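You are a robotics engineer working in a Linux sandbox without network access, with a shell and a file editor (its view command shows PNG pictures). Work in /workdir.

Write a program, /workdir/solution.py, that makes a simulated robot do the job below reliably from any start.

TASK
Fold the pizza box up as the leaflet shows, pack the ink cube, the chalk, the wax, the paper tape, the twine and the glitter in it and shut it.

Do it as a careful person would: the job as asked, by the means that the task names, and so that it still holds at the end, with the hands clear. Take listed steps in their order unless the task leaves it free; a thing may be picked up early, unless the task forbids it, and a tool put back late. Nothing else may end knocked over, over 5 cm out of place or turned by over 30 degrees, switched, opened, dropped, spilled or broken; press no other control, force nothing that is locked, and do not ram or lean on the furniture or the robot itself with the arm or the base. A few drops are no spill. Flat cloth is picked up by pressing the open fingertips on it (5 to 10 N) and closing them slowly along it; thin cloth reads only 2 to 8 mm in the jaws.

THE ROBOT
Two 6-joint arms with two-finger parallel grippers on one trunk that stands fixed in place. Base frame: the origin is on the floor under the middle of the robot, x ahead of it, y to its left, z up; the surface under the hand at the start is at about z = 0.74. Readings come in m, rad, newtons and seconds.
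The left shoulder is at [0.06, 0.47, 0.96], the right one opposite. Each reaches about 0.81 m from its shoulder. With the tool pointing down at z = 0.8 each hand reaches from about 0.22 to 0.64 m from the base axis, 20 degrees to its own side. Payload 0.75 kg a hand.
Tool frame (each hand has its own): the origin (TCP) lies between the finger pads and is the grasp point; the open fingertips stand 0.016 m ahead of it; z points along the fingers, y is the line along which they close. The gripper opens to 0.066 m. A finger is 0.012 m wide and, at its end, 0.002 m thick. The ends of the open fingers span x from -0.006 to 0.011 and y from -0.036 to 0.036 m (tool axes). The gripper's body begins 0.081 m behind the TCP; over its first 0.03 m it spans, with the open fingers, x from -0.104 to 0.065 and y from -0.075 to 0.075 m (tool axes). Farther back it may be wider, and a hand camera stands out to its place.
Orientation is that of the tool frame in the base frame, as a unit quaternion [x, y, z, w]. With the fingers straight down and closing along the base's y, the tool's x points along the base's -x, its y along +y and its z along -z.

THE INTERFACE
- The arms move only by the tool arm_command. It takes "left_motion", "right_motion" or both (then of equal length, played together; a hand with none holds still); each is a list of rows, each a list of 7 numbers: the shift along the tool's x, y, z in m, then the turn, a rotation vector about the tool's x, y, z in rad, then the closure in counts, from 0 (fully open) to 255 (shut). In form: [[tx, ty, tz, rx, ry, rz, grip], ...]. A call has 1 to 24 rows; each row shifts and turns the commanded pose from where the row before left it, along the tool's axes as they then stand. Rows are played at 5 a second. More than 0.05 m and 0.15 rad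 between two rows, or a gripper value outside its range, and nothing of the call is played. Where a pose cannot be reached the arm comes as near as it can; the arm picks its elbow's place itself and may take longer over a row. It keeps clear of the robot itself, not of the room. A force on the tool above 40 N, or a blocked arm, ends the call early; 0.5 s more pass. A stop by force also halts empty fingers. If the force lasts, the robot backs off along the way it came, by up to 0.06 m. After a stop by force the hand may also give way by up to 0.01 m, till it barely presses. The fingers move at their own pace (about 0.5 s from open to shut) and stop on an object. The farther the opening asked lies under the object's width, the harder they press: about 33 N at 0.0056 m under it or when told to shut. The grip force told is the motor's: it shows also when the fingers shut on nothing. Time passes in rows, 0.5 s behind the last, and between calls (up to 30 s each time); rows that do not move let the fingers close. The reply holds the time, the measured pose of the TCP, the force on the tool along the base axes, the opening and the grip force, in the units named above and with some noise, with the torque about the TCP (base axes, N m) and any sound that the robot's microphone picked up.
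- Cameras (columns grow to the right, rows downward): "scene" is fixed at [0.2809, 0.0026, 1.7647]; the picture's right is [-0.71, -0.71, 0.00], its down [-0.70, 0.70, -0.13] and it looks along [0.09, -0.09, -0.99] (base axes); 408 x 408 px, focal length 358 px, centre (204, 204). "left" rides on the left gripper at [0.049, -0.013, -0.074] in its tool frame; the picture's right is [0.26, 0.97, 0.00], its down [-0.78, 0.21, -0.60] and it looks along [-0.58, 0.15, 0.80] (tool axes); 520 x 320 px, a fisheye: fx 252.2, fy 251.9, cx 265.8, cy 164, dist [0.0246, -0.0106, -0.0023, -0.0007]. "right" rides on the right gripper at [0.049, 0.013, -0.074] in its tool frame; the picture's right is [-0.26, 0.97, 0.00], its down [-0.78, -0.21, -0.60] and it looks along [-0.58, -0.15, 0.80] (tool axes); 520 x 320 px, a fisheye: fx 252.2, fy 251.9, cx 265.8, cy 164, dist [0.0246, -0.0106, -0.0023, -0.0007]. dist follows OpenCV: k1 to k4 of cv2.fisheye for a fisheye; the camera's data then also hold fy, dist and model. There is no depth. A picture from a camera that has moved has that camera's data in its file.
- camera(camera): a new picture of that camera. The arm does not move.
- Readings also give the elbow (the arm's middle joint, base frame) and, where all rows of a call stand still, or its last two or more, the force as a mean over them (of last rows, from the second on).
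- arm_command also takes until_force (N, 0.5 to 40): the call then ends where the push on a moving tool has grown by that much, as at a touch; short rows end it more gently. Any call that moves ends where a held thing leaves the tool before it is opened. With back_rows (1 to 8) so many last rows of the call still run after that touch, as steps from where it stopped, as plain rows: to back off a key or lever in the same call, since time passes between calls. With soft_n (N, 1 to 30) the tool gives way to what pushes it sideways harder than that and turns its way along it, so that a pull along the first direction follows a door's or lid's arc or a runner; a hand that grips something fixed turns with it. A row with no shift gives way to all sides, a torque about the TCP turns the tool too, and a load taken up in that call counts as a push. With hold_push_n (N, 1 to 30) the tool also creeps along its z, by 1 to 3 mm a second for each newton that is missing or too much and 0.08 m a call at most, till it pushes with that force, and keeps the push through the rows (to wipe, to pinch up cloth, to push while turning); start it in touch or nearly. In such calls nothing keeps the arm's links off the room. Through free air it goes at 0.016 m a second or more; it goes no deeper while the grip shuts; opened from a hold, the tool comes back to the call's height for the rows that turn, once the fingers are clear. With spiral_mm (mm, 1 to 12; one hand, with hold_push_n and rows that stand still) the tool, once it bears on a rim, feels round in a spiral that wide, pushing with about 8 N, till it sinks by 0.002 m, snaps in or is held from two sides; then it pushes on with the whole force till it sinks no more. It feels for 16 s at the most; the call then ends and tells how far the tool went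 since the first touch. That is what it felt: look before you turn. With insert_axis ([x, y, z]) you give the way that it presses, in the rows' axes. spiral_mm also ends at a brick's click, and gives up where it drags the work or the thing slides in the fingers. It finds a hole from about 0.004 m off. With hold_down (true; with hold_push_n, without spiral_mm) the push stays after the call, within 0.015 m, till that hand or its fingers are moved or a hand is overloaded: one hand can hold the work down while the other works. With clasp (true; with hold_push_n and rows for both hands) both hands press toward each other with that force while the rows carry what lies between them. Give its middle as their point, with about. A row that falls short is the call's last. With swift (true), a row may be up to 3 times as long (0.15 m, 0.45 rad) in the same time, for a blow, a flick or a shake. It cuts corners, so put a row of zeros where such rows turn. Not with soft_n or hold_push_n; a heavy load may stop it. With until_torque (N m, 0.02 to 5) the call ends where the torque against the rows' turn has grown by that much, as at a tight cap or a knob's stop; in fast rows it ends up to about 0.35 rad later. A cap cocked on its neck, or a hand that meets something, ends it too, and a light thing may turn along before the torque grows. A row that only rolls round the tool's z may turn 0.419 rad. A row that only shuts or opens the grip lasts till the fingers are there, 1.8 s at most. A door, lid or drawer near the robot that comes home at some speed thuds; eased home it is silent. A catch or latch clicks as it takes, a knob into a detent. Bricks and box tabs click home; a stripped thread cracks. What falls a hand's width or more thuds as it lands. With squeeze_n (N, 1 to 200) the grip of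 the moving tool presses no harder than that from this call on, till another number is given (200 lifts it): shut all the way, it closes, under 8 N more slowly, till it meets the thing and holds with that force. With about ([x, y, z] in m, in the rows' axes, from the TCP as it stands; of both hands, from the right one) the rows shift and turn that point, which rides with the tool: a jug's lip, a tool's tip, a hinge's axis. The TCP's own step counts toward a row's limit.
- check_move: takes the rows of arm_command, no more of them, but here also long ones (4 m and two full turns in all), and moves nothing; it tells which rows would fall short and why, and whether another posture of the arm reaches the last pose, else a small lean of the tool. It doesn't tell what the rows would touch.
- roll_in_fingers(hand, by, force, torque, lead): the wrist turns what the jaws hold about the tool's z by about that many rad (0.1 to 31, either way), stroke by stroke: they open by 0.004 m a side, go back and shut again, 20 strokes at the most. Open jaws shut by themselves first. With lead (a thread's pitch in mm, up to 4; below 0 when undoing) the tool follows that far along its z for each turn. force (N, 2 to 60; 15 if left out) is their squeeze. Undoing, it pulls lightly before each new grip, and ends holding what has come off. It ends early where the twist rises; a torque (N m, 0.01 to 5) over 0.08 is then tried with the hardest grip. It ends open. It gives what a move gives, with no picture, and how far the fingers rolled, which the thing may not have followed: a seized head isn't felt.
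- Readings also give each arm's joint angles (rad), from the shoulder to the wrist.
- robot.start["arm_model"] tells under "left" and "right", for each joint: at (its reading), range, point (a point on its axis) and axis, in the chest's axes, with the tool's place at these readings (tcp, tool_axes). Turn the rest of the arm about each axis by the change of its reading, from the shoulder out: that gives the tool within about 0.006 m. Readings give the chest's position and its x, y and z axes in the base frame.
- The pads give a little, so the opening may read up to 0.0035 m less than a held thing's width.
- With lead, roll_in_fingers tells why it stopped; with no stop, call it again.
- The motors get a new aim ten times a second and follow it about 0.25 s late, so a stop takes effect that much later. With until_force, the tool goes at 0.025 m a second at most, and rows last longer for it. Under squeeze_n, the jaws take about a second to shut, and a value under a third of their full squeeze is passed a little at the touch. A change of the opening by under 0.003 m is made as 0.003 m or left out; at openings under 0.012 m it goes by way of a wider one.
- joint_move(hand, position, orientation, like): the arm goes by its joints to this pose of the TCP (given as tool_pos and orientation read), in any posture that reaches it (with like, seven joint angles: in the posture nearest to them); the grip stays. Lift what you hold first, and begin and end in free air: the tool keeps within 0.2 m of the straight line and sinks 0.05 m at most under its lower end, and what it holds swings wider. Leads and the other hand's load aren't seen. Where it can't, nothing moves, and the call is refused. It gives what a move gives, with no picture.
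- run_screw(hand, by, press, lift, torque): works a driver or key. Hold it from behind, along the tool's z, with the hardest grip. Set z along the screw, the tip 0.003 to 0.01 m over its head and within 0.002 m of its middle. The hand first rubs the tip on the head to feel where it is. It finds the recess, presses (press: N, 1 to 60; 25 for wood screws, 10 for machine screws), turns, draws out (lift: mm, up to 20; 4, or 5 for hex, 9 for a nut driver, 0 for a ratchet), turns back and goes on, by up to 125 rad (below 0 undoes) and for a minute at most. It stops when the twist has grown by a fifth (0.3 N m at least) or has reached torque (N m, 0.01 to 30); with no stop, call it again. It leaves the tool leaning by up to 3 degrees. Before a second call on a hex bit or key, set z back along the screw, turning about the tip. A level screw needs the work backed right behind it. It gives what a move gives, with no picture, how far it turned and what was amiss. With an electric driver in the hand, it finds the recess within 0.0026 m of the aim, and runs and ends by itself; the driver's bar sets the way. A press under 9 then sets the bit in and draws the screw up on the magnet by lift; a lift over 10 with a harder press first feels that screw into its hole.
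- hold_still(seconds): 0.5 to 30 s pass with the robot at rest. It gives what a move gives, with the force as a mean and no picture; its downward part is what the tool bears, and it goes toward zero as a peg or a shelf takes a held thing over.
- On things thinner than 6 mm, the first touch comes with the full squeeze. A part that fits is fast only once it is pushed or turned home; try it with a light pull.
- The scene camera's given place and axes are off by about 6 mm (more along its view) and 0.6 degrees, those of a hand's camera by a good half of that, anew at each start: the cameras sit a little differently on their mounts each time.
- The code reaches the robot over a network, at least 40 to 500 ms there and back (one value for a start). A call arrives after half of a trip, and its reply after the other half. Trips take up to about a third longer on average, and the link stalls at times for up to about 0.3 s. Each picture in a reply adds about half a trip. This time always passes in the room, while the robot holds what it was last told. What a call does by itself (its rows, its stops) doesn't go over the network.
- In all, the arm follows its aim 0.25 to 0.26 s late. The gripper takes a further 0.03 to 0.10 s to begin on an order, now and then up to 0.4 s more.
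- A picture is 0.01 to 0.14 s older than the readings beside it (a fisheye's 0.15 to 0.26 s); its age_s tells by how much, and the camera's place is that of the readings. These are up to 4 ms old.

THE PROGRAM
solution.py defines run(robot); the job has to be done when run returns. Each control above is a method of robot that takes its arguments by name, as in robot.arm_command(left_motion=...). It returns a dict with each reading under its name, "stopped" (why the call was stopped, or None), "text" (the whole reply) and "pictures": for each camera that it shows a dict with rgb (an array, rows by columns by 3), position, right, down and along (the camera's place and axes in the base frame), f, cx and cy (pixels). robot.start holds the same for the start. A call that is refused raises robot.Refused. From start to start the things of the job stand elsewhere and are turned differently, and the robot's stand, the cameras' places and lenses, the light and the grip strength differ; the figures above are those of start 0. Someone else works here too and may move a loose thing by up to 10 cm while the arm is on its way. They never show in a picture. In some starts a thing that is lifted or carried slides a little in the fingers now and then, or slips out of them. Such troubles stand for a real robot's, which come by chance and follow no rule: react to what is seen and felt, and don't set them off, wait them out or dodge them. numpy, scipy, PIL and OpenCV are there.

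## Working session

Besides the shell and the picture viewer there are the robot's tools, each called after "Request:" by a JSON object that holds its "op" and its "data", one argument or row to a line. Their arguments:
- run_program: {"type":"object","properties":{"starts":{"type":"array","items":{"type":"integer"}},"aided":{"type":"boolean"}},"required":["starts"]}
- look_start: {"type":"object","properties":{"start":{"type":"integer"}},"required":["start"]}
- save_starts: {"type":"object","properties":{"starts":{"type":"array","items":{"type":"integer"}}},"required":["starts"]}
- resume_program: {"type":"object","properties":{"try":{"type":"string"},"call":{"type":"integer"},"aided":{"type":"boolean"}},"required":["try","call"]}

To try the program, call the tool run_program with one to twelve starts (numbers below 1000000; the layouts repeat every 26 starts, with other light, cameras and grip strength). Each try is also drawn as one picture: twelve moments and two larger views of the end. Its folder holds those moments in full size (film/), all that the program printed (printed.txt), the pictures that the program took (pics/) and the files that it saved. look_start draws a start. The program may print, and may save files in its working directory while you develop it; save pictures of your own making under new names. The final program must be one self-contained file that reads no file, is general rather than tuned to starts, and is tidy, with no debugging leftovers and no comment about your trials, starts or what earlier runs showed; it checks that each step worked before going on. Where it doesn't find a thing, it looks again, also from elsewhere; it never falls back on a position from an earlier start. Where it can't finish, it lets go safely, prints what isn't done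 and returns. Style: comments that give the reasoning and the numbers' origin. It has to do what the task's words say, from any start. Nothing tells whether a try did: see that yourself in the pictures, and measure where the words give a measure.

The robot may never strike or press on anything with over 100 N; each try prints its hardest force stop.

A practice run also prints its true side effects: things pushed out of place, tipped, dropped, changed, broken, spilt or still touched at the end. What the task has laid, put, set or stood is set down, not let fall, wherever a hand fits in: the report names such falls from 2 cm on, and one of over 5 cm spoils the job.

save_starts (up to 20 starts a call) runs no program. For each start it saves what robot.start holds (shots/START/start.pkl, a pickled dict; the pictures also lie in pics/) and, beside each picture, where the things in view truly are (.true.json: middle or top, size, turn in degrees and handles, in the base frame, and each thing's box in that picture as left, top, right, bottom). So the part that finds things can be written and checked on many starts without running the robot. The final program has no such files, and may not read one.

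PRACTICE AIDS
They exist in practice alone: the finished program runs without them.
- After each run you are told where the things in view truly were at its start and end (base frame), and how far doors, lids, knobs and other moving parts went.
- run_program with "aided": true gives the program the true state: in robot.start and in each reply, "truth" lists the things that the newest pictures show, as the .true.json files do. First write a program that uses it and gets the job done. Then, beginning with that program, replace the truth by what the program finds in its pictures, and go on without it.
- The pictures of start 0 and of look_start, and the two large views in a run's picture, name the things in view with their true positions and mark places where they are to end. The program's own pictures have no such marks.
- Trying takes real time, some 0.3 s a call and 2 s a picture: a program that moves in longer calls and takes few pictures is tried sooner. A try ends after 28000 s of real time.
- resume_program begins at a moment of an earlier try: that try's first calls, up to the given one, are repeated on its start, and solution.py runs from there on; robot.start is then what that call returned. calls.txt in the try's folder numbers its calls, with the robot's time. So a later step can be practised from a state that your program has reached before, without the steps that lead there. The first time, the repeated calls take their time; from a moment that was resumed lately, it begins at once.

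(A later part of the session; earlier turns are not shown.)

```bash
cd /workdir && ls && wc -l src/*.py && cat fake1.txt | tail -150
```

```text
__pycache__
an1.py
an2.py
an3.py
an4.py
an5.py
an6.py
an7.py
boxm.py
cam0.py
dry.py
ed.py
ex
fake.py
fake1.txt
fits.pkl
kin.py
last.sh
lay.py
lg.sh
lib0.py
mk.sh
mont.py
old
pics
runs
shots
solution.py
src
src_073
src_077
src_old
start0
t1.py
t10.py
t11.py
t12.py
t13.py
t2.py
t3.py
t4.py
t5.py
t6.py
t7.py
t8.py
t9.py
t_ik.py
t_lay.py
t_plan.py
v
vt.py
    82 src/10_geom.py
   167 src/20_arm.py
   133 src/25_hull.py
   186 src/30_box.py
   140 src/40_vision.py
   149 src/42_top.py
   163 src/45_estimate.py
   104 src/50_hands.py
   353 src/60_strokes.py
   382 src/70_job.py
   285 src/80_fold.py
   161 src/85_pack.py
    90 src/90_run.py
   206 src/dbg.py
  2601 total
 0 [360 -14 -4] s-R0.6 s+L1.5 fe-R0.9 be-R0.8 fe+L0.8 be+L1.2 [390 31 -28] frontL1.4 frontL1.3 [285 -29 4] w-R0.5 [285 -29 -4] w+L0.9 flapR0.9 [330 -14 -4] backL1.0 backR0.8 inL2/0 chL5/15 waL1/0 paR0/0 twR4/0 glR3/0 backR0.8 | left 0 calls 500 rows 3603 57s
pack the glitter: no hand can bring it into the box
 1 [375 51 18] s+L0.9 [375 66 2] s-R1.3 fe+L0.8 be+L0.7 fe-R0.9 [360 21 2] be-R1.2 [435 96 2] frontR1.1 frontR1.3 [315 36 2] w+L0.7 w-R1.0 [285 51 2] flapL1.1 [345 36 2] backL1.3 backL0.8 inL2/0 chL5/15 waL1/0 paR3/15 twR0/0 | left 2 calls 474 rows 3372 65s
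raise the front wall: the hands have no room for it
 2 [355 36 -7] s-R0.7 [355 66 1] s+L1.5 fe-R0.8 [355 6 1] be-R1.0 fe+L0.8 be+L0.9 | left 14 calls 175 rows 1313 18s
 3 [345 -82 -6] s-R0.6 s+L1.5 fe-R0.8 be-R0.9 fe+L0.8 [360 -7 -6] be+L1.2 [390 38 -46] frontL0.8 frontL0.7 [300 -22 -6] w-R0.6 w+L0.9 flapR1.1 [330 -37 2] backR1.0 backR0.7 inL2/0 chL5/15 waL1/15 paR0/0 twR3/0 glR4/0 backR0.7 | left 0 calls 499 rows 3550 45s
pack the glitter: no hand can bring it into the box
 4 [375 39 -10] s-R0.8 [405 69 -2] s+L1.5 fe-R1.3 [390 24 -18] be-R0.7 fe+L0.8 be+L1.4 frontL1.2 frontL1.0 [285 9 -2] w-R0.6 w+L1.3 [300 24 14] flapL0.7 [330 39 -2] backL1.2 backL0.7 inL2/0 chL5/15 waL1/0 paR0/0 twR3/0 | left 2 calls 457 rows 3223 49s
 5 [363 -42 31] s-R1.0 [378 -57 -1] s+L1.3 fe-R0.8 be-R0.7 fe+L0.9 [378 33 -1] be+L0.7 [378 48 -25] frontL1.1 [378 -12 15] frontR1.0 [303 -27 -1] w-R0.6 w+L0.9 [303 -42 -17] flapR0.8 [333 -27 -1] backR1.2 backR0.8 inL2/0 chL5/15 waL1/0 paR0/0 twR3/0 glR4/0 backR0.8 | left 0 calls 522 rows 3746 71s
roll the front wall over and lock it: the right hand cannot reach [ 0.3 -0.1  0.8]
 6 [305 -106 22] s-R1.0 [365 -76 -2] s+L1.3 fe-R0.8 be-R0.9 fe+L0.9 [380 -61 38] be+L0.9 frontR1.3 [380 -61 14] frontR1.2 | left 13 calls 237 rows 1762 34s
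 7 [312 -66 37] s-R1.2 [372 -81 -3] s+L1.4 fe-R1.0 be-R0.7 fe+L0.9 [372 -21 5] be+L0.9 [387 -36 37] frontR1.2 frontR0.8 [297 -36 5] w-R0.5 [297 -21 -3] w+L0.9 [297 -66 -11] flapR0.8 [327 -21 -3] backL1.1 backR0.8 inL2/0 chL5/15 waL1/0 paR0/0 twR3/0 glR4/0 backR0.8 | left 0 calls 524 rows 3665 60s
pack the glitter: no hand can bring it into the box
 8 [327 49 -9] s-R0.7 [402 34 -1] s+L1.4 fe-R1.0 [372 -41 23] be-R0.9 [372 34 -1] fe+L0.8 be+L1.0 [372 -26 23] frontR0.9 [387 -11 15] frontR1.0 [282 49 -1] w-R0.6 w+L1.2 flapL1.3 [342 34 -1] backL1.1 backL0.8 inL2/0 chL5/15 waL1/0 paR0/0 twR3/0 | left 2 calls 482 rows 3363 58s
 9 [313 31 -30] s+L1.1 [403 31 2] s-R1.3 fe+L0.9 be+L0.7 fe-R0.9 [373 -59 2] be-R0.9 [388 1 -14] frontL1.0 frontL1.0 [283 31 2] w+L0.5 w-R1.5 flapL1.1 [328 16 2] backR1.1 backL0.8 inL2/0 chL5/15 waL1/0 paR0/0 twR3/0 glR4/0 backL0.8 | left 0 calls 509 rows 3630 41s
10 [350 10 23] s+L0.9 [365 10 -1] s-R1.3 fe+L0.8 be+L1.0 fe-R0.8 be-R0.8 [380 100 -17] frontL1.0 [365 85 -1] frontR1.4 [290 40 -1] w+L0.5 w-R0.9 [290 40 7] flapL0.9 backL1.6 [305 10 -17] backR0.8 inL2/0 chL5/15 waL1/0 paR0/0 twR3/0 glR4/0 backR0.8 | left 0 calls 520 rows 3562 56s
pack the glitter: no hand can bring it into the box
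11 [342 32 -8] s-R0.7 [372 77 0] s+L1.5 fe-R1.0 [387 32 -16] be-R0.8 fe+L0.7 be+L1.0 frontL1.4 frontL1.0 [297 32 0] w-R0.6 w+L1.4 [297 32 8] flapL0.9 [357 47 0] backL1.2 backL1.1 inL2/0 chL5/15 waL1/0 paR0/0 twR3/0 | left 2 calls 456 rows 3155 40s
raise the front wall: the hands have no room for it
12 [360 59 -7] s-R0.7 s+L1.8 fe-R1.3 [360 44 -7] be-R1.2 fe+L0.9 be+L1.0 | left 14 calls 163 rows 1232 11s
13 [370 10 34] s-R0.9 [370 55 10] s+L1.4 fe-R0.8 [370 70 -30] be-R1.0 fe+L0.4 [370 55 10] be+L0.8 [370 25 26] frontR0.9 [385 -5 34] frontR0.9 [280 -5 2] w-R0.6 [325 -20 2] w+L1.1 [295 70 10] flapL0.8 [325 10 2] backR1.2 backL0.8 inL2/0 chL5/15 waL1/0 paR0/15 twR3/0 glR4/0 backL0.8 | left 0 calls 538 rows 3702 49s
pack the glitter: no hand can bring it into the box
14 [348 47 8] s+L0.6 [378 32 0] s-R1.3 fe+L0.8 be+L0.7 fe-R0.9 [363 32 0] be-R1.3 [438 92 -8] frontR1.2 [423 2 16] frontR0.8 [303 32 0] w+L0.6 w-R0.9 [303 2 16] flapL0.8 [333 62 0] backL1.1 backL0.8 inL2/0 chL5/15 waL4/15 paR0/15 twR3/0 | left 2 calls 485 rows 3461 56s
fold the left back ear in: the hands have no room for it
15 [378 -116 -19] s+L0.7 s-R2.1 [363 -71 -3] fe+L0.8 | left 17 calls 119 rows 891 8s
16 [397 -113 -32] s+L0.8 [382 -83 0] s-R1.5 fe+L1.1 [367 -23 0] be+L1.1 fe-R0.8 be-R1.0 [412 -113 0] frontL1.0 [412 -23 -16] frontL0.6 [307 -23 0] w+L0.6 w-R1.5 [292 -23 -8] flapR0.8 [352 -53 0] backR1.2 backR0.8 inL5/30 chL2/0 waL1/15 paR0/0 twR3/0 glR4/0 backR0.8 | left 0 calls 528 rows 3797 48s
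pack the glitter: no hand can bring it into the box
17 [351 67 10] s+L0.7 [411 7 2] s-R1.3 fe+L1.0 be+L1.2 fe-R0.9 [381 -8 2] be-R0.8 [381 -8 42] frontR1.0 frontR1.2 [291 37 2] w+L0.6 w-R0.9 flapL1.2 [321 37 2] backR1.4 backL0.9 inL2/0 chL5/15 waL1/0 paR0/0 twR3/0 | left 2 calls 462 rows 3176 35s
fold the left back ear in: the hands have no room for it
18 [369 -66 -16] s-R0.8 [369 -126 0] s+L1.0 fe-R1.1 be-R0.8 [369 -51 0] fe+L0.9 | left 15 calls 160 rows 1124 9s
19 [345 -93 17] s+L0.9 [375 -33 -7] s-R1.4 fe+L0.8 [375 27 -23] be+L1.3 [375 -63 1] fe-R0.8 be-R0.7 [420 -78 1] frontL1.2 [420 -48 -7] frontL0.7 [300 -18 -7] w+L0.7 [285 -48 1] w-R1.3 flapR1.3 [345 -48 1] backR1.1 backR0.8 inL5/30 chL2/30 waL1/15 paR0/0 twR3/0 glR4/0 backR0.7 | left 0 calls 540 rows 3895 42s
20 [306 15 -3] s+L0.8 [366 0 -3] s-R1.3 fe+L0.8 be+L1.0 fe-R0.9 be-R0.8 [381 -60 29] frontR1.1 frontR1.8 [291 30 -3] w+L0.6 [291 30 5] w-R0.9 flapL1.0 [351 15 5] backR1.1 backL0.9 inL2/0 chL5/15 waL1/0 paR0/0 twR3/0 glR4/0 backL0.9 | left 0 calls 510 rows 3521 40s
```

```bash
cd /workdir && ps aux | grep fake | head -3; cat src/70_job.py
```

```text
agent     9844  0.0  0.0   4320  2668 ?        S    19:56   0:00 grep fake


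# ---------------------------------------------------------------- looking and getting about

class Workshop:
    """What the robot knows of the table, how it finds that out, and how the hands get about."""

    def __init__(self, robot):
        self.hands = Hands(robot)
        self.arms = list(self.hands.arms.values())
        self.estimate = Estimate(self.hands.arms)
        self.boards, self.leaflet = [], None
        self.loose, self.stowed = {}, {}                 # sightings of things: on the table, and in the box's own frame
        self.holder, self.pressure = None, HOLD          # the arm that presses the box down, and what it is told (N)

    @property
    def box(self):
        return self.estimate.box()

    def clutter(self, but=None):
        """All that stands beside the box and in it."""
        boards = [line_of(corners[i], corners[i - 1], 0.005) for corners in self.boards for i in range(4)]
        things = [seen.foot + share * top_rim(thing)[0] @ about(UP, seen.yaw).T + UP * thing.height * MM
                  for thing, seen in self.things.items() if thing is not but for share in (1, 0.5)]
        leaflet = []
        if self.leaflet:                 # it leans back by a quarter of its height or more, and is 0.3 m high
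            foot = line_of(*self.leaflet, 0.012)
            leaflet = [foot + h * (UP + 0.25 * toward(bearing(foot[-1] - foot[0]) - 90)) for h in np.arange(0, 0.3, 0.012)]
        return [Obstacle(np.vstack(parts), *room) for parts, room in
                ((boards, (0.005, -0.002)), (things, (0.008, 0.0)), (leaflet, (0.016, 0.005))) if parts]

    def obstacles(self, box, without=(), but=None):
        return self.clutter(but) + [Obstacle(box.standing([name for name in NAMES if name not in without]), 0.008)]

    def home(self, arm):
        """Over its own shoulder's side of the table, where it hides nothing from the scene camera."""
        return Aim(np.array([0.28, arm.side * 0.5, 0.95]), attitude(0, 0, 0), OPEN)

    def travel(self, arm, end, more=()):
        """Bring a hand through free air to an aim, clear of the box, the other arm and any more obstacles."""
        if not arm.in_step:
            with suppress(self.hands.robot.Refused):
                self.hands.jump(arm, arm.now)
        other, start = self.hands.other(arm), arm.goal
        obstacles = self.obstacles(self.box) + [arm_obstacle(other, [other.goal]), *more]

        def route(height, by_home):
            stops = [raised(a, max(0, TABLE_Z + height - a.p[2])) for a in (start, end)]
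            stops[1:1] = [self.home(arm)] * by_home
            middle = [aim for a, b in zip(stops, stops[1:]) for aim in swing(arm, a, b._replace(width=end.width))]
            return line(start, stops[0]) + middle + line(stops[-1], end)

        options = [(height + 0.3 * by_home, (height, by_home)) for height in (0, 0.08, 0.14, 0.22) for by_home in (0, 1)]
        found = cheapest(options, lambda choice, limit: crowding(arm, route(*choice)[1::2], obstacles, limit))
        if not found:
            raise Failed(f"no free way for the {arm.name} hand")
        self.hands.follow({arm: route(*found[0][1])}, rest=1)
        if not arm.in_step or np.linalg.norm(arm.now.p - end.p) > 0.01:
            self.hands.jump(arm, end)
        self.estimate.drift(arm)

    def park(self, arm):
        if np.linalg.norm(arm.goal.p - self.home(arm).p) > 0.05:
            self.travel(arm, self.home(arm))

    def turn_to(self, arm, target, distance=0.1, roll=0, doubts=()):
        """Bring a hand's camera to where it shows the target beyond the open fingertips. The box may be in any of the
        states `doubts`."""
        card = Obstacle(np.vstack([self.box.bent(state).standing(carried_by(next(iter(state))) if state else NAMES) for state in ({}, *doubts)]), 0.03, 0.012)
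        away, options = bearing(target - arm.chain.shoulder), []
        for lean, swerve, turned, more in product((10, 25, 40), (0, -30, 30), range(-180, 180, 45), (0, 0.04, 0.08)):
            R = attitude(away + swerve, lean, away + swerve + turned)
            aim = Aim(target - R @ [-0.25, 0, 1] * (distance + more), R, OPEN)
            options.append((abs(wrap(swerve + turned - roll)) / 200 + lean / 300 + abs(swerve) / 300 + 5 * more, [aim]))
        self.park(self.hands.other(arm))
        _, aims = roomiest(arm, options, self.clutter() + [card])
        if aims is None:
            raise Failed(f"the {arm.name} hand finds no place to look from")
        self.travel(arm, aims[0], [card] if doubts else [])

    def shoot(self, arm):
        """A picture from a hand that stands still, and its colours."""
        picture = self.hands.picture(arm.name)
        colours = Colours(picture)
        if arm.opening > OPEN - 0.001:
            self.estimate.see_fingers(arm.name, picture, colours)
        return picture, colours

    def look(self, arm, sought=None, reach=30):
        """Refine the belief by a hand's picture, and tell whether the box was made out in it. `sought` lists the
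        states to try for creases that may lie far from the belief."""
        estimate, (picture, colours) = self.estimate, self.shoot(arm)
        loose = [name for crease in sought[0] for name in carried_by(crease)] if sought else []
        mean, cov, view, share = estimate.fit(arm.name, picture, colours, reach, [n for n in NAMES if n not in loose])
        if sought:
            box = estimate.box(mean)
            best = max(sought, key=lambda state: edge_score(view, box.bent(state), colours, NAMES)
                       - 3 * ("lid" in state and lid_misfits(view, box.bent(state), colours)))
            if edge_score(view, box.bent(best), colours, loose) < 6:
                return False
            estimate.expect(best, 3)
            mean, cov, view, share = estimate.fit(arm.name, picture, colours, reach)
        if share > 0.5:
            estimate.believe(mean, cov)
        return share > 0.5

    def nearest_arm(self, point):
        return min(self.arms, key=lambda arm: np.linalg.norm(point - arm.chain.shoulder))

    def measure(self, sought, arm=None):
        """Find the angles of some creases: by a hand that is over them, else from other places."""
        if arm and self.look(arm, sought):
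            return
        self.withdraw()
        self.survey(sought)
        first = next(iter(sought[0]))
        for roll in (0, 70, -70):
            middle = self.box.on(first, RINGS[first].mean(0))
            self.turn_to(self.nearest_arm(middle), middle, 0.08, roll, some(sought, 12))
            if self.look(self.nearest_arm(middle), sought):
                return
        raise Failed(f"the {first} is not to be made out")

    def watch(self, turns_tried=range(-24, 25, 4), sought=()):
        """Find the box in a picture from the scene camera, as it is believed or in one of some states. Tells whether it
        is no longer where it was believed."""
        estimate, picture = self.estimate, self.hands.picture("scene")
        colours = Colours(picture)
        view = estimate.view("scene", picture)
        found = [(*find_box(view, colours, self.box.bent(state), turns_tried), state) for state in ({}, *sought)]
        move, score, still, state = max(found, key=lambda find: find[1] - 0.03 * bool(find[3]))
        estimate.expect(state, 6)
        moved = score > still + 0.1 and score > 0.3
        if moved:
            estimate.loosen(0.02, 6, move)
            estimate.believe(*estimate.fit("scene", picture, colours, 5)[:2])
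        return moved

    def survey(self, sought=()):
        """With both hands out of the way, find all that is on the table."""
        for arm in self.arms:
            self.park(arm)
        self.watch(range(-60, 61, 3), some(sought, 5))
        estimate, picture = self.estimate, self.hands.picture("scene")
        colours = Colours(picture)
        mean, cov, view, share = estimate.fit("scene", picture, colours, 5)
        if share < 0.4:
            raise Failed("the box is not to be seen")
        estimate.believe(mean, cov)
        self.boards = find_boards(view, colours)
        self.leaflet = find_leaflet(view, colours, box_outlines(self.box) + self.boards) or self.leaflet
        for thing in THINGS:
            if thing not in self.stowed:
                places = [(corners.mean(0), 0.14) for corners in self.boards]
                seen = max((find_thing(view, colours, thing, *place) for place in places), key=lambda s: s.score, default=None)
                if seen is None or seen.score < 0.3:
                    seen = find_thing(view, colours, thing, np.array([0.42, 0, TABLE_Z]), 0.5)
                self.loose[thing] = seen

    @property
    def things(self):
        """Where each thing is believed to be. Those in the box move with it."""
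        box = self.box
        return {**self.loose, **{thing: seen._replace(foot=box.at(*seen.foot), yaw=seen.yaw + box.yaw) for thing, seen in self.stowed.items()}}

    def note(self, thing, seen):
        box = self.box
        self.stowed.pop(thing, None)
        self.loose[thing] = seen
        if depth_in("floor", box.local(seen.foot)) > 0:
            self.stowed[thing] = seen._replace(foot=box.local(seen.foot), yaw=seen.yaw - box.yaw)

    def packed(self, thing):
        """Whether a thing was last seen on the box's floor, clear of where the flap (x) and the wings (y) will go."""
        seen = self.things[thing]
        rim = self.box.local(seen.foot + top_rim(thing)[0] @ about(UP, seen.yaw).T)
        return seen.score > 0 and -52 < rim[:, 0].min() and rim[:, 0].max() < 64 and np.abs(rim[:, 1]).max() < 78

    def calibrate(self):
        """Learn each arm's errors from views of the flat blank, nearer and nearer and with the wrist turned."""
        for arm in self.arms:
            for x, distance, roll in ((30, 0.2, 0), (60, 0.14, 80), (-20, 0.11, -80), (20, 0.09, 0)):
                self.turn_to(arm, self.box.at(x, 50 * arm.side, 0), distance, roll)
                self.look(arm, reach=45)

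    # -- holding the box down

    def hold(self, arm, aims):
        """Press the box down with the shut fingertips; the aims were made for the box as it is believed now."""
        box = self.box
        self.travel(arm, aims[0])
        self.look(arm)
        self.holder, self.pressure = arm, HOLD
        self.press(arm, box.carry(aims, self.box)[-1])

    def press(self, arm, aim):
        """Come down on something and push as the aim asks, counting from where the fingers truly meet it."""
        near, way = line(arm.goal, raised(aim, 0.006)), unit(aim.push)
        self.hands.follow({arm: near + line(near[-1], aim._replace(push=None), 0.003) + [aim._replace(push=f * way) for f in (3, 6)]})
        arm.wanted, arm.way = arm.q.copy(), np.zeros(6)
        self.hands.follow({arm: [staying(push) for push in np.linspace(8 * way, aim.push, 4)[1:]]})

    def braced(self, arm, aims):
        """Both hands' parts when one pushes on the box. The one that holds it down keeps its pressure up, and pushes
        back in the direction in which its turret is soft; the table's friction bears the rest."""
        holder = self.holder
        self.pressure = np.clip(self.pressure + 0.5 * (HOLD - holder.force[2]), HOLD - 6, HOLD + 8)
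        soft = unit(np.cross(UP, holder.goal.p - holder.chain.shoulder))
        backs = [0 if aim.push is None else -0.65 * aim.push @ soft for aim in aims]
        return {arm: aims, holder: [staying(back * soft - self.pressure * UP) for back in backs]}

    def push(self, arm, aims):
        self.hands.follow(self.braced(arm, aims))

    def let_go(self):
        arm, self.holder = self.holder, None
        if arm:
            lifted = raised(arm.goal, 0.008)
            self.hands.follow({arm: [raised(arm.goal, 0.003), lifted] + line(lifted, backed(arm.goal, 0.06))})

    def withdraw(self):
        """After a mishap: ease all pushes, let go of any card and lift both hands straight out, over all that may stand."""
        self.holder, top = None, TABLE_Z + (0.19 if self.box.angles["back"] > 20 else 0.1)
        for arm in self.arms:
            with suppress(Failed, self.hands.robot.Refused):
                here = arm.now._replace(width=min(OPEN, arm.opening + 0.012) if arm.opening > 0.001 else 0.0)
                if here.p[2] < top:
                    out = raised(backed(here, 0.02), 0.04)
                    self.hands.follow({arm: [here]}, rest=3, squeeze_n=200)
                    self.hands.move(arm, out, step=0.01)
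                    self.hands.move(arm, raised(out, max(0, top - out.p[2])))
        self.estimate.loosen(0.01, 5)
        self.estimate.unsettle([name for name in CREASES if self.box.angles[name] > 5], 4)


# ---------------------------------------------------------------- planning

Plan = namedtuple("Plan", "total stroke helps box")
# The slides that are weighed: along x and y, and the turn in degrees.
SLIDES = np.array(list(product(np.arange(-8, 9) * 0.015, np.arange(-7, 8) * 0.015, range(-40, 41, 8))))


def slid(points, box, moves):
    """Points that ride with the box, after each of these moves."""
    return (points - box.origin) @ turns(UP, np.radians(-moves[:, 2])) + (box.origin + moves * [1, 1, 0])[:, None]


def strain(arm, options, box, moves):
    """For each move of the box, the rough cost of an arm's best option (price, aims): by its reach and the base plate."""
    best = np.full(len(moves), np.inf)
    for price, aims in options:
        wrists = slid(np.array([aim.p + aim.R @ arm.chain.wrist_in_tool for aim in aims]), box, moves)
        room = arm.chain.span - np.linalg.norm(wrists - arm.chain.shoulder, axis=-1).max(1)
        points = np.vstack([hand_points(aim) for aim in aims])
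        low = points[points[:, 2] < PLATE_Z + 0.01]
        gap = slid(low[cv2.convexHull(np.float32(low[:, :2]), returnPoints=False)[:, 0]], box, moves)[..., 0].min(1) - PLATE_X
        lags = [arm.chain.lag(*(lambda p: (p[:, 0], p[:, 1] - p[:, 0]))(slid(np.array([aim.p, aim.p + aim.push]), box, moves)))
                for aim in aims if aim.push is not None]
        best = np.minimum(best, price + tight(room / 0.03) + tight(gap / 0.02) + overtaxed(np.max(lags, 0, initial=0)))
    return best


class Planner(Workshop):
    """Picks the stroke for each step, and slides the box to where both hands have room for it."""

    def plan(self, box, strokes):
        """The stroke, with the other hand's part in it, that leaves the most room with the box in this pose."""
        best, still = Plan(NO_ROOM, None, None, box), self.obstacles(box, strokes[0].touches)
        # Card may lie under the base plate's overhang, but it cannot rise there.
        overhung = tight((strokes[0].card(box)[:, 0].min() - PLATE_X) / 0.015)
        good = [pair for arm in self.arms for pair in cheapest([(s.price + overhung, s) for s in strokes if s.arm is arm],
                                                               lambda s, limit: crowding(arm, s.outline(box), still, limit), 3)]
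        for total, stroke in sorted(good, key=lambda pair: pair[0]):
            other, helps = self.hands.other(stroke.arm), []
            for options, card, working in stroke.helps(box, other) if total < best.total else []:
                obstacles = [arm_obstacle(stroke.arm, working), Obstacle(card, 0.008)] + still[:-1]
                more, aims = roomiest(other, options, obstacles, best.total - total)
                total, helps = total + more, helps + [aims]
            if total < best.total:
                best = Plan(total, stroke, helps, box)
        return best

    def gaps(self, box, moves):
        """For each move, the room (m) between the box's footprint and all beside it, the table's near edge included."""
        points = np.vstack(box_outlines(box))
        corners = np.float32(points[points[:, 2] < TABLE_Z + 0.03, :2])
        hull = cv2.approxPolyDP(cv2.convexHull(corners), 0.001, True)[:, 0]
        normals = np.array([unit([b[1] - a[1], a[0] - b[0]]) for a, b in zip(hull, np.roll(hull, -1, 0))])
        others = np.vstack([obstacle.points for obstacle in self.clutter()] + [PLATE_EDGE * [1, 1, 0] + [0.02, 0, TABLE_Z]])
        others = others[(others[:, 2] < TABLE_Z + 0.03) & (np.abs(box.local(others)[:, :2]) > [69, 86]).any(1)][::2]
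        seen_from_box = (others - box.origin - (moves * [1, 1, 0])[:, None]) @ turns(UP, np.radians(moves[:, 2])) + box.origin
        return (np.float32(seen_from_box[..., :2] @ normals.T) - (normals * hull).sum(1)).max(-1).min(-1)

    def grip_for(self, box, move):
        """The cost, the arm and the aim for pinching a side wall and sliding the box by a move."""
        best, lid = (NO_ROOM, None, None), Obstacle(box.standing(carried_by("back")), 0.008)
        for arm in self.arms:
            if box.angles["side" + arm.mark] > 65:
                options = [(price + lid.price(hand_gap(aim, lid.points)),
                            [raised(aim, 0.05), aim, *box.carry([aim, raised(aim, 0.05)], box.slid(move))])
                           for price, aim in side_grips(box, arm)]
                total, aims = roomiest(arm, options, self.clutter(), best[0])
                best = (total, arm, aims[1]) if aims else best
        return best

    def better_place(self, strokes, now):
        """The slide after which a step costs least, if that is under what it costs now."""
        box, rough = self.box, np.inf
        gaps, least = self.gaps(box, SLIDES), min(0.003, self.gaps(box, np.zeros((1, 3)))[0] - 0.002)
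        moves, gaps = SLIDES[gaps > least], gaps[gaps > least]
        for arm in {stroke.arm for stroke in strokes}:
            own, other = [s for s in strokes if s.arm is arm], self.hands.other(arm)
            helps = min(own, key=lambda s: s.price).helps(box, other)
            rough = np.minimum(rough, strain(arm, [(s.price, s.outline(box)) for s in own], box, moves)
                               + sum(strain(other, options[::max(1, len(options) // 40) | 1], box, moves) for options, _, _ in helps))
        # Square and midway between the arms, the box is more likely to suit the steps after this one, too.
        rough += (0.5 * tight((gaps - least) / (0.016 - least)) + np.abs(box.origin[1] + moves[:, 1]) + np.abs(box.yaw + moves[:, 2]) / 150
                  + 0.3 * np.linalg.norm(moves[:, :2], axis=1))
        best, tried = (now, None), []
        for move in moves[np.argsort(rough)[:300]]:
            if len(tried) >= (3 if best[0] < 1.5 else 8):
                break
            new = all((np.abs(move - old) > [0.02, 0.02, 10]).any() for old in tried)
            if new and self.gaps(box, np.outer(np.linspace(0, 1, 8), move)).min() > least:
                tried.append(move)
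                effort = 0.3 + 0.3 * self.grip_for(box, move)[0]
                total = self.plan(box.slid(move), strokes).total + effort if effort < 1.2 else np.inf
                best = (total, move) if total < best[0] else best
        return best[1]

    def slide(self, move):
        """Take the box by a side wall and slide it over the table."""
        hands, planned = self.hands, self.box
        _, arm, grip = self.grip_for(planned, move)
        self.park(hands.other(arm))
        self.arrive(arm, raised(grip._replace(width=OPEN), 0.05))
        box, end = self.box, planned.slid(move)
        grip, = planned.carry([grip], box)
        move = np.array([*(end.origin - box.origin)[:2], end.yaw - box.yaw])
        hands.move(arm, grip, step=0.015)
        hands.follow({arm: [grip._replace(width=0.0)]}, rest=4, squeeze_n=15)
        if arm.opening < 0.0005:
            raise Failed("the fingers missed the side wall")
        steps = np.linspace(0, 1, 6 + int(max(np.linalg.norm(move[:2]) / 0.01, abs(move[2]) / 3)))
        hands.follow({arm: [box.carry([grip._replace(width=0.0)], box.slid(move * s))[0] for s in steps]})
        self.estimate.loosen(0.005, 3, move)
        hands.follow({arm: [arm.goal._replace(width=0.03)]}, rest=2, squeeze_n=200)
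        hands.move(arm, raised(arm.goal._replace(width=OPEN), 0.05), rest=1)
        self.look(arm)

    def arrive(self, arm, aim):
        """Go to where a hand starts work on the box, and make sure that the box is still there."""
        self.travel(arm, aim)
        if self.watch():
            raise Failed("the box has been moved")
        if not self.look(arm):
            raise Failed(f"the {arm.name} hand does not make out the box")

    def arrange(self, strokes):
        """The plan for a step, with the box slid to a better place if the room is scant here."""
        plan = self.plan(self.box, strokes)
        for _ in range(2):
            move = self.better_place(strokes, plan.total) if plan.total > 1.4 else None
            if move is None:
                break
            self.slide(move)
            plan = self.plan(self.box, strokes)
            if plan.total < 2:
                break
        if plan.stroke is None:
            raise NoRoom("the hands have no room for it")
        return plan

    def get_ready(self, strokes):
        """Plan a step, hold the box down and bring the working hand over its start."""
        self.let_go()
        plan = self.arrange(strokes)
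        arm = plan.stroke.arm
        self.park(arm)
        self.hold(self.hands.other(arm), plan.box.carry(plan.helps[0], self.box))
        self.arrive(arm, plan.stroke.outline(self.box)[0])
        return plan
```

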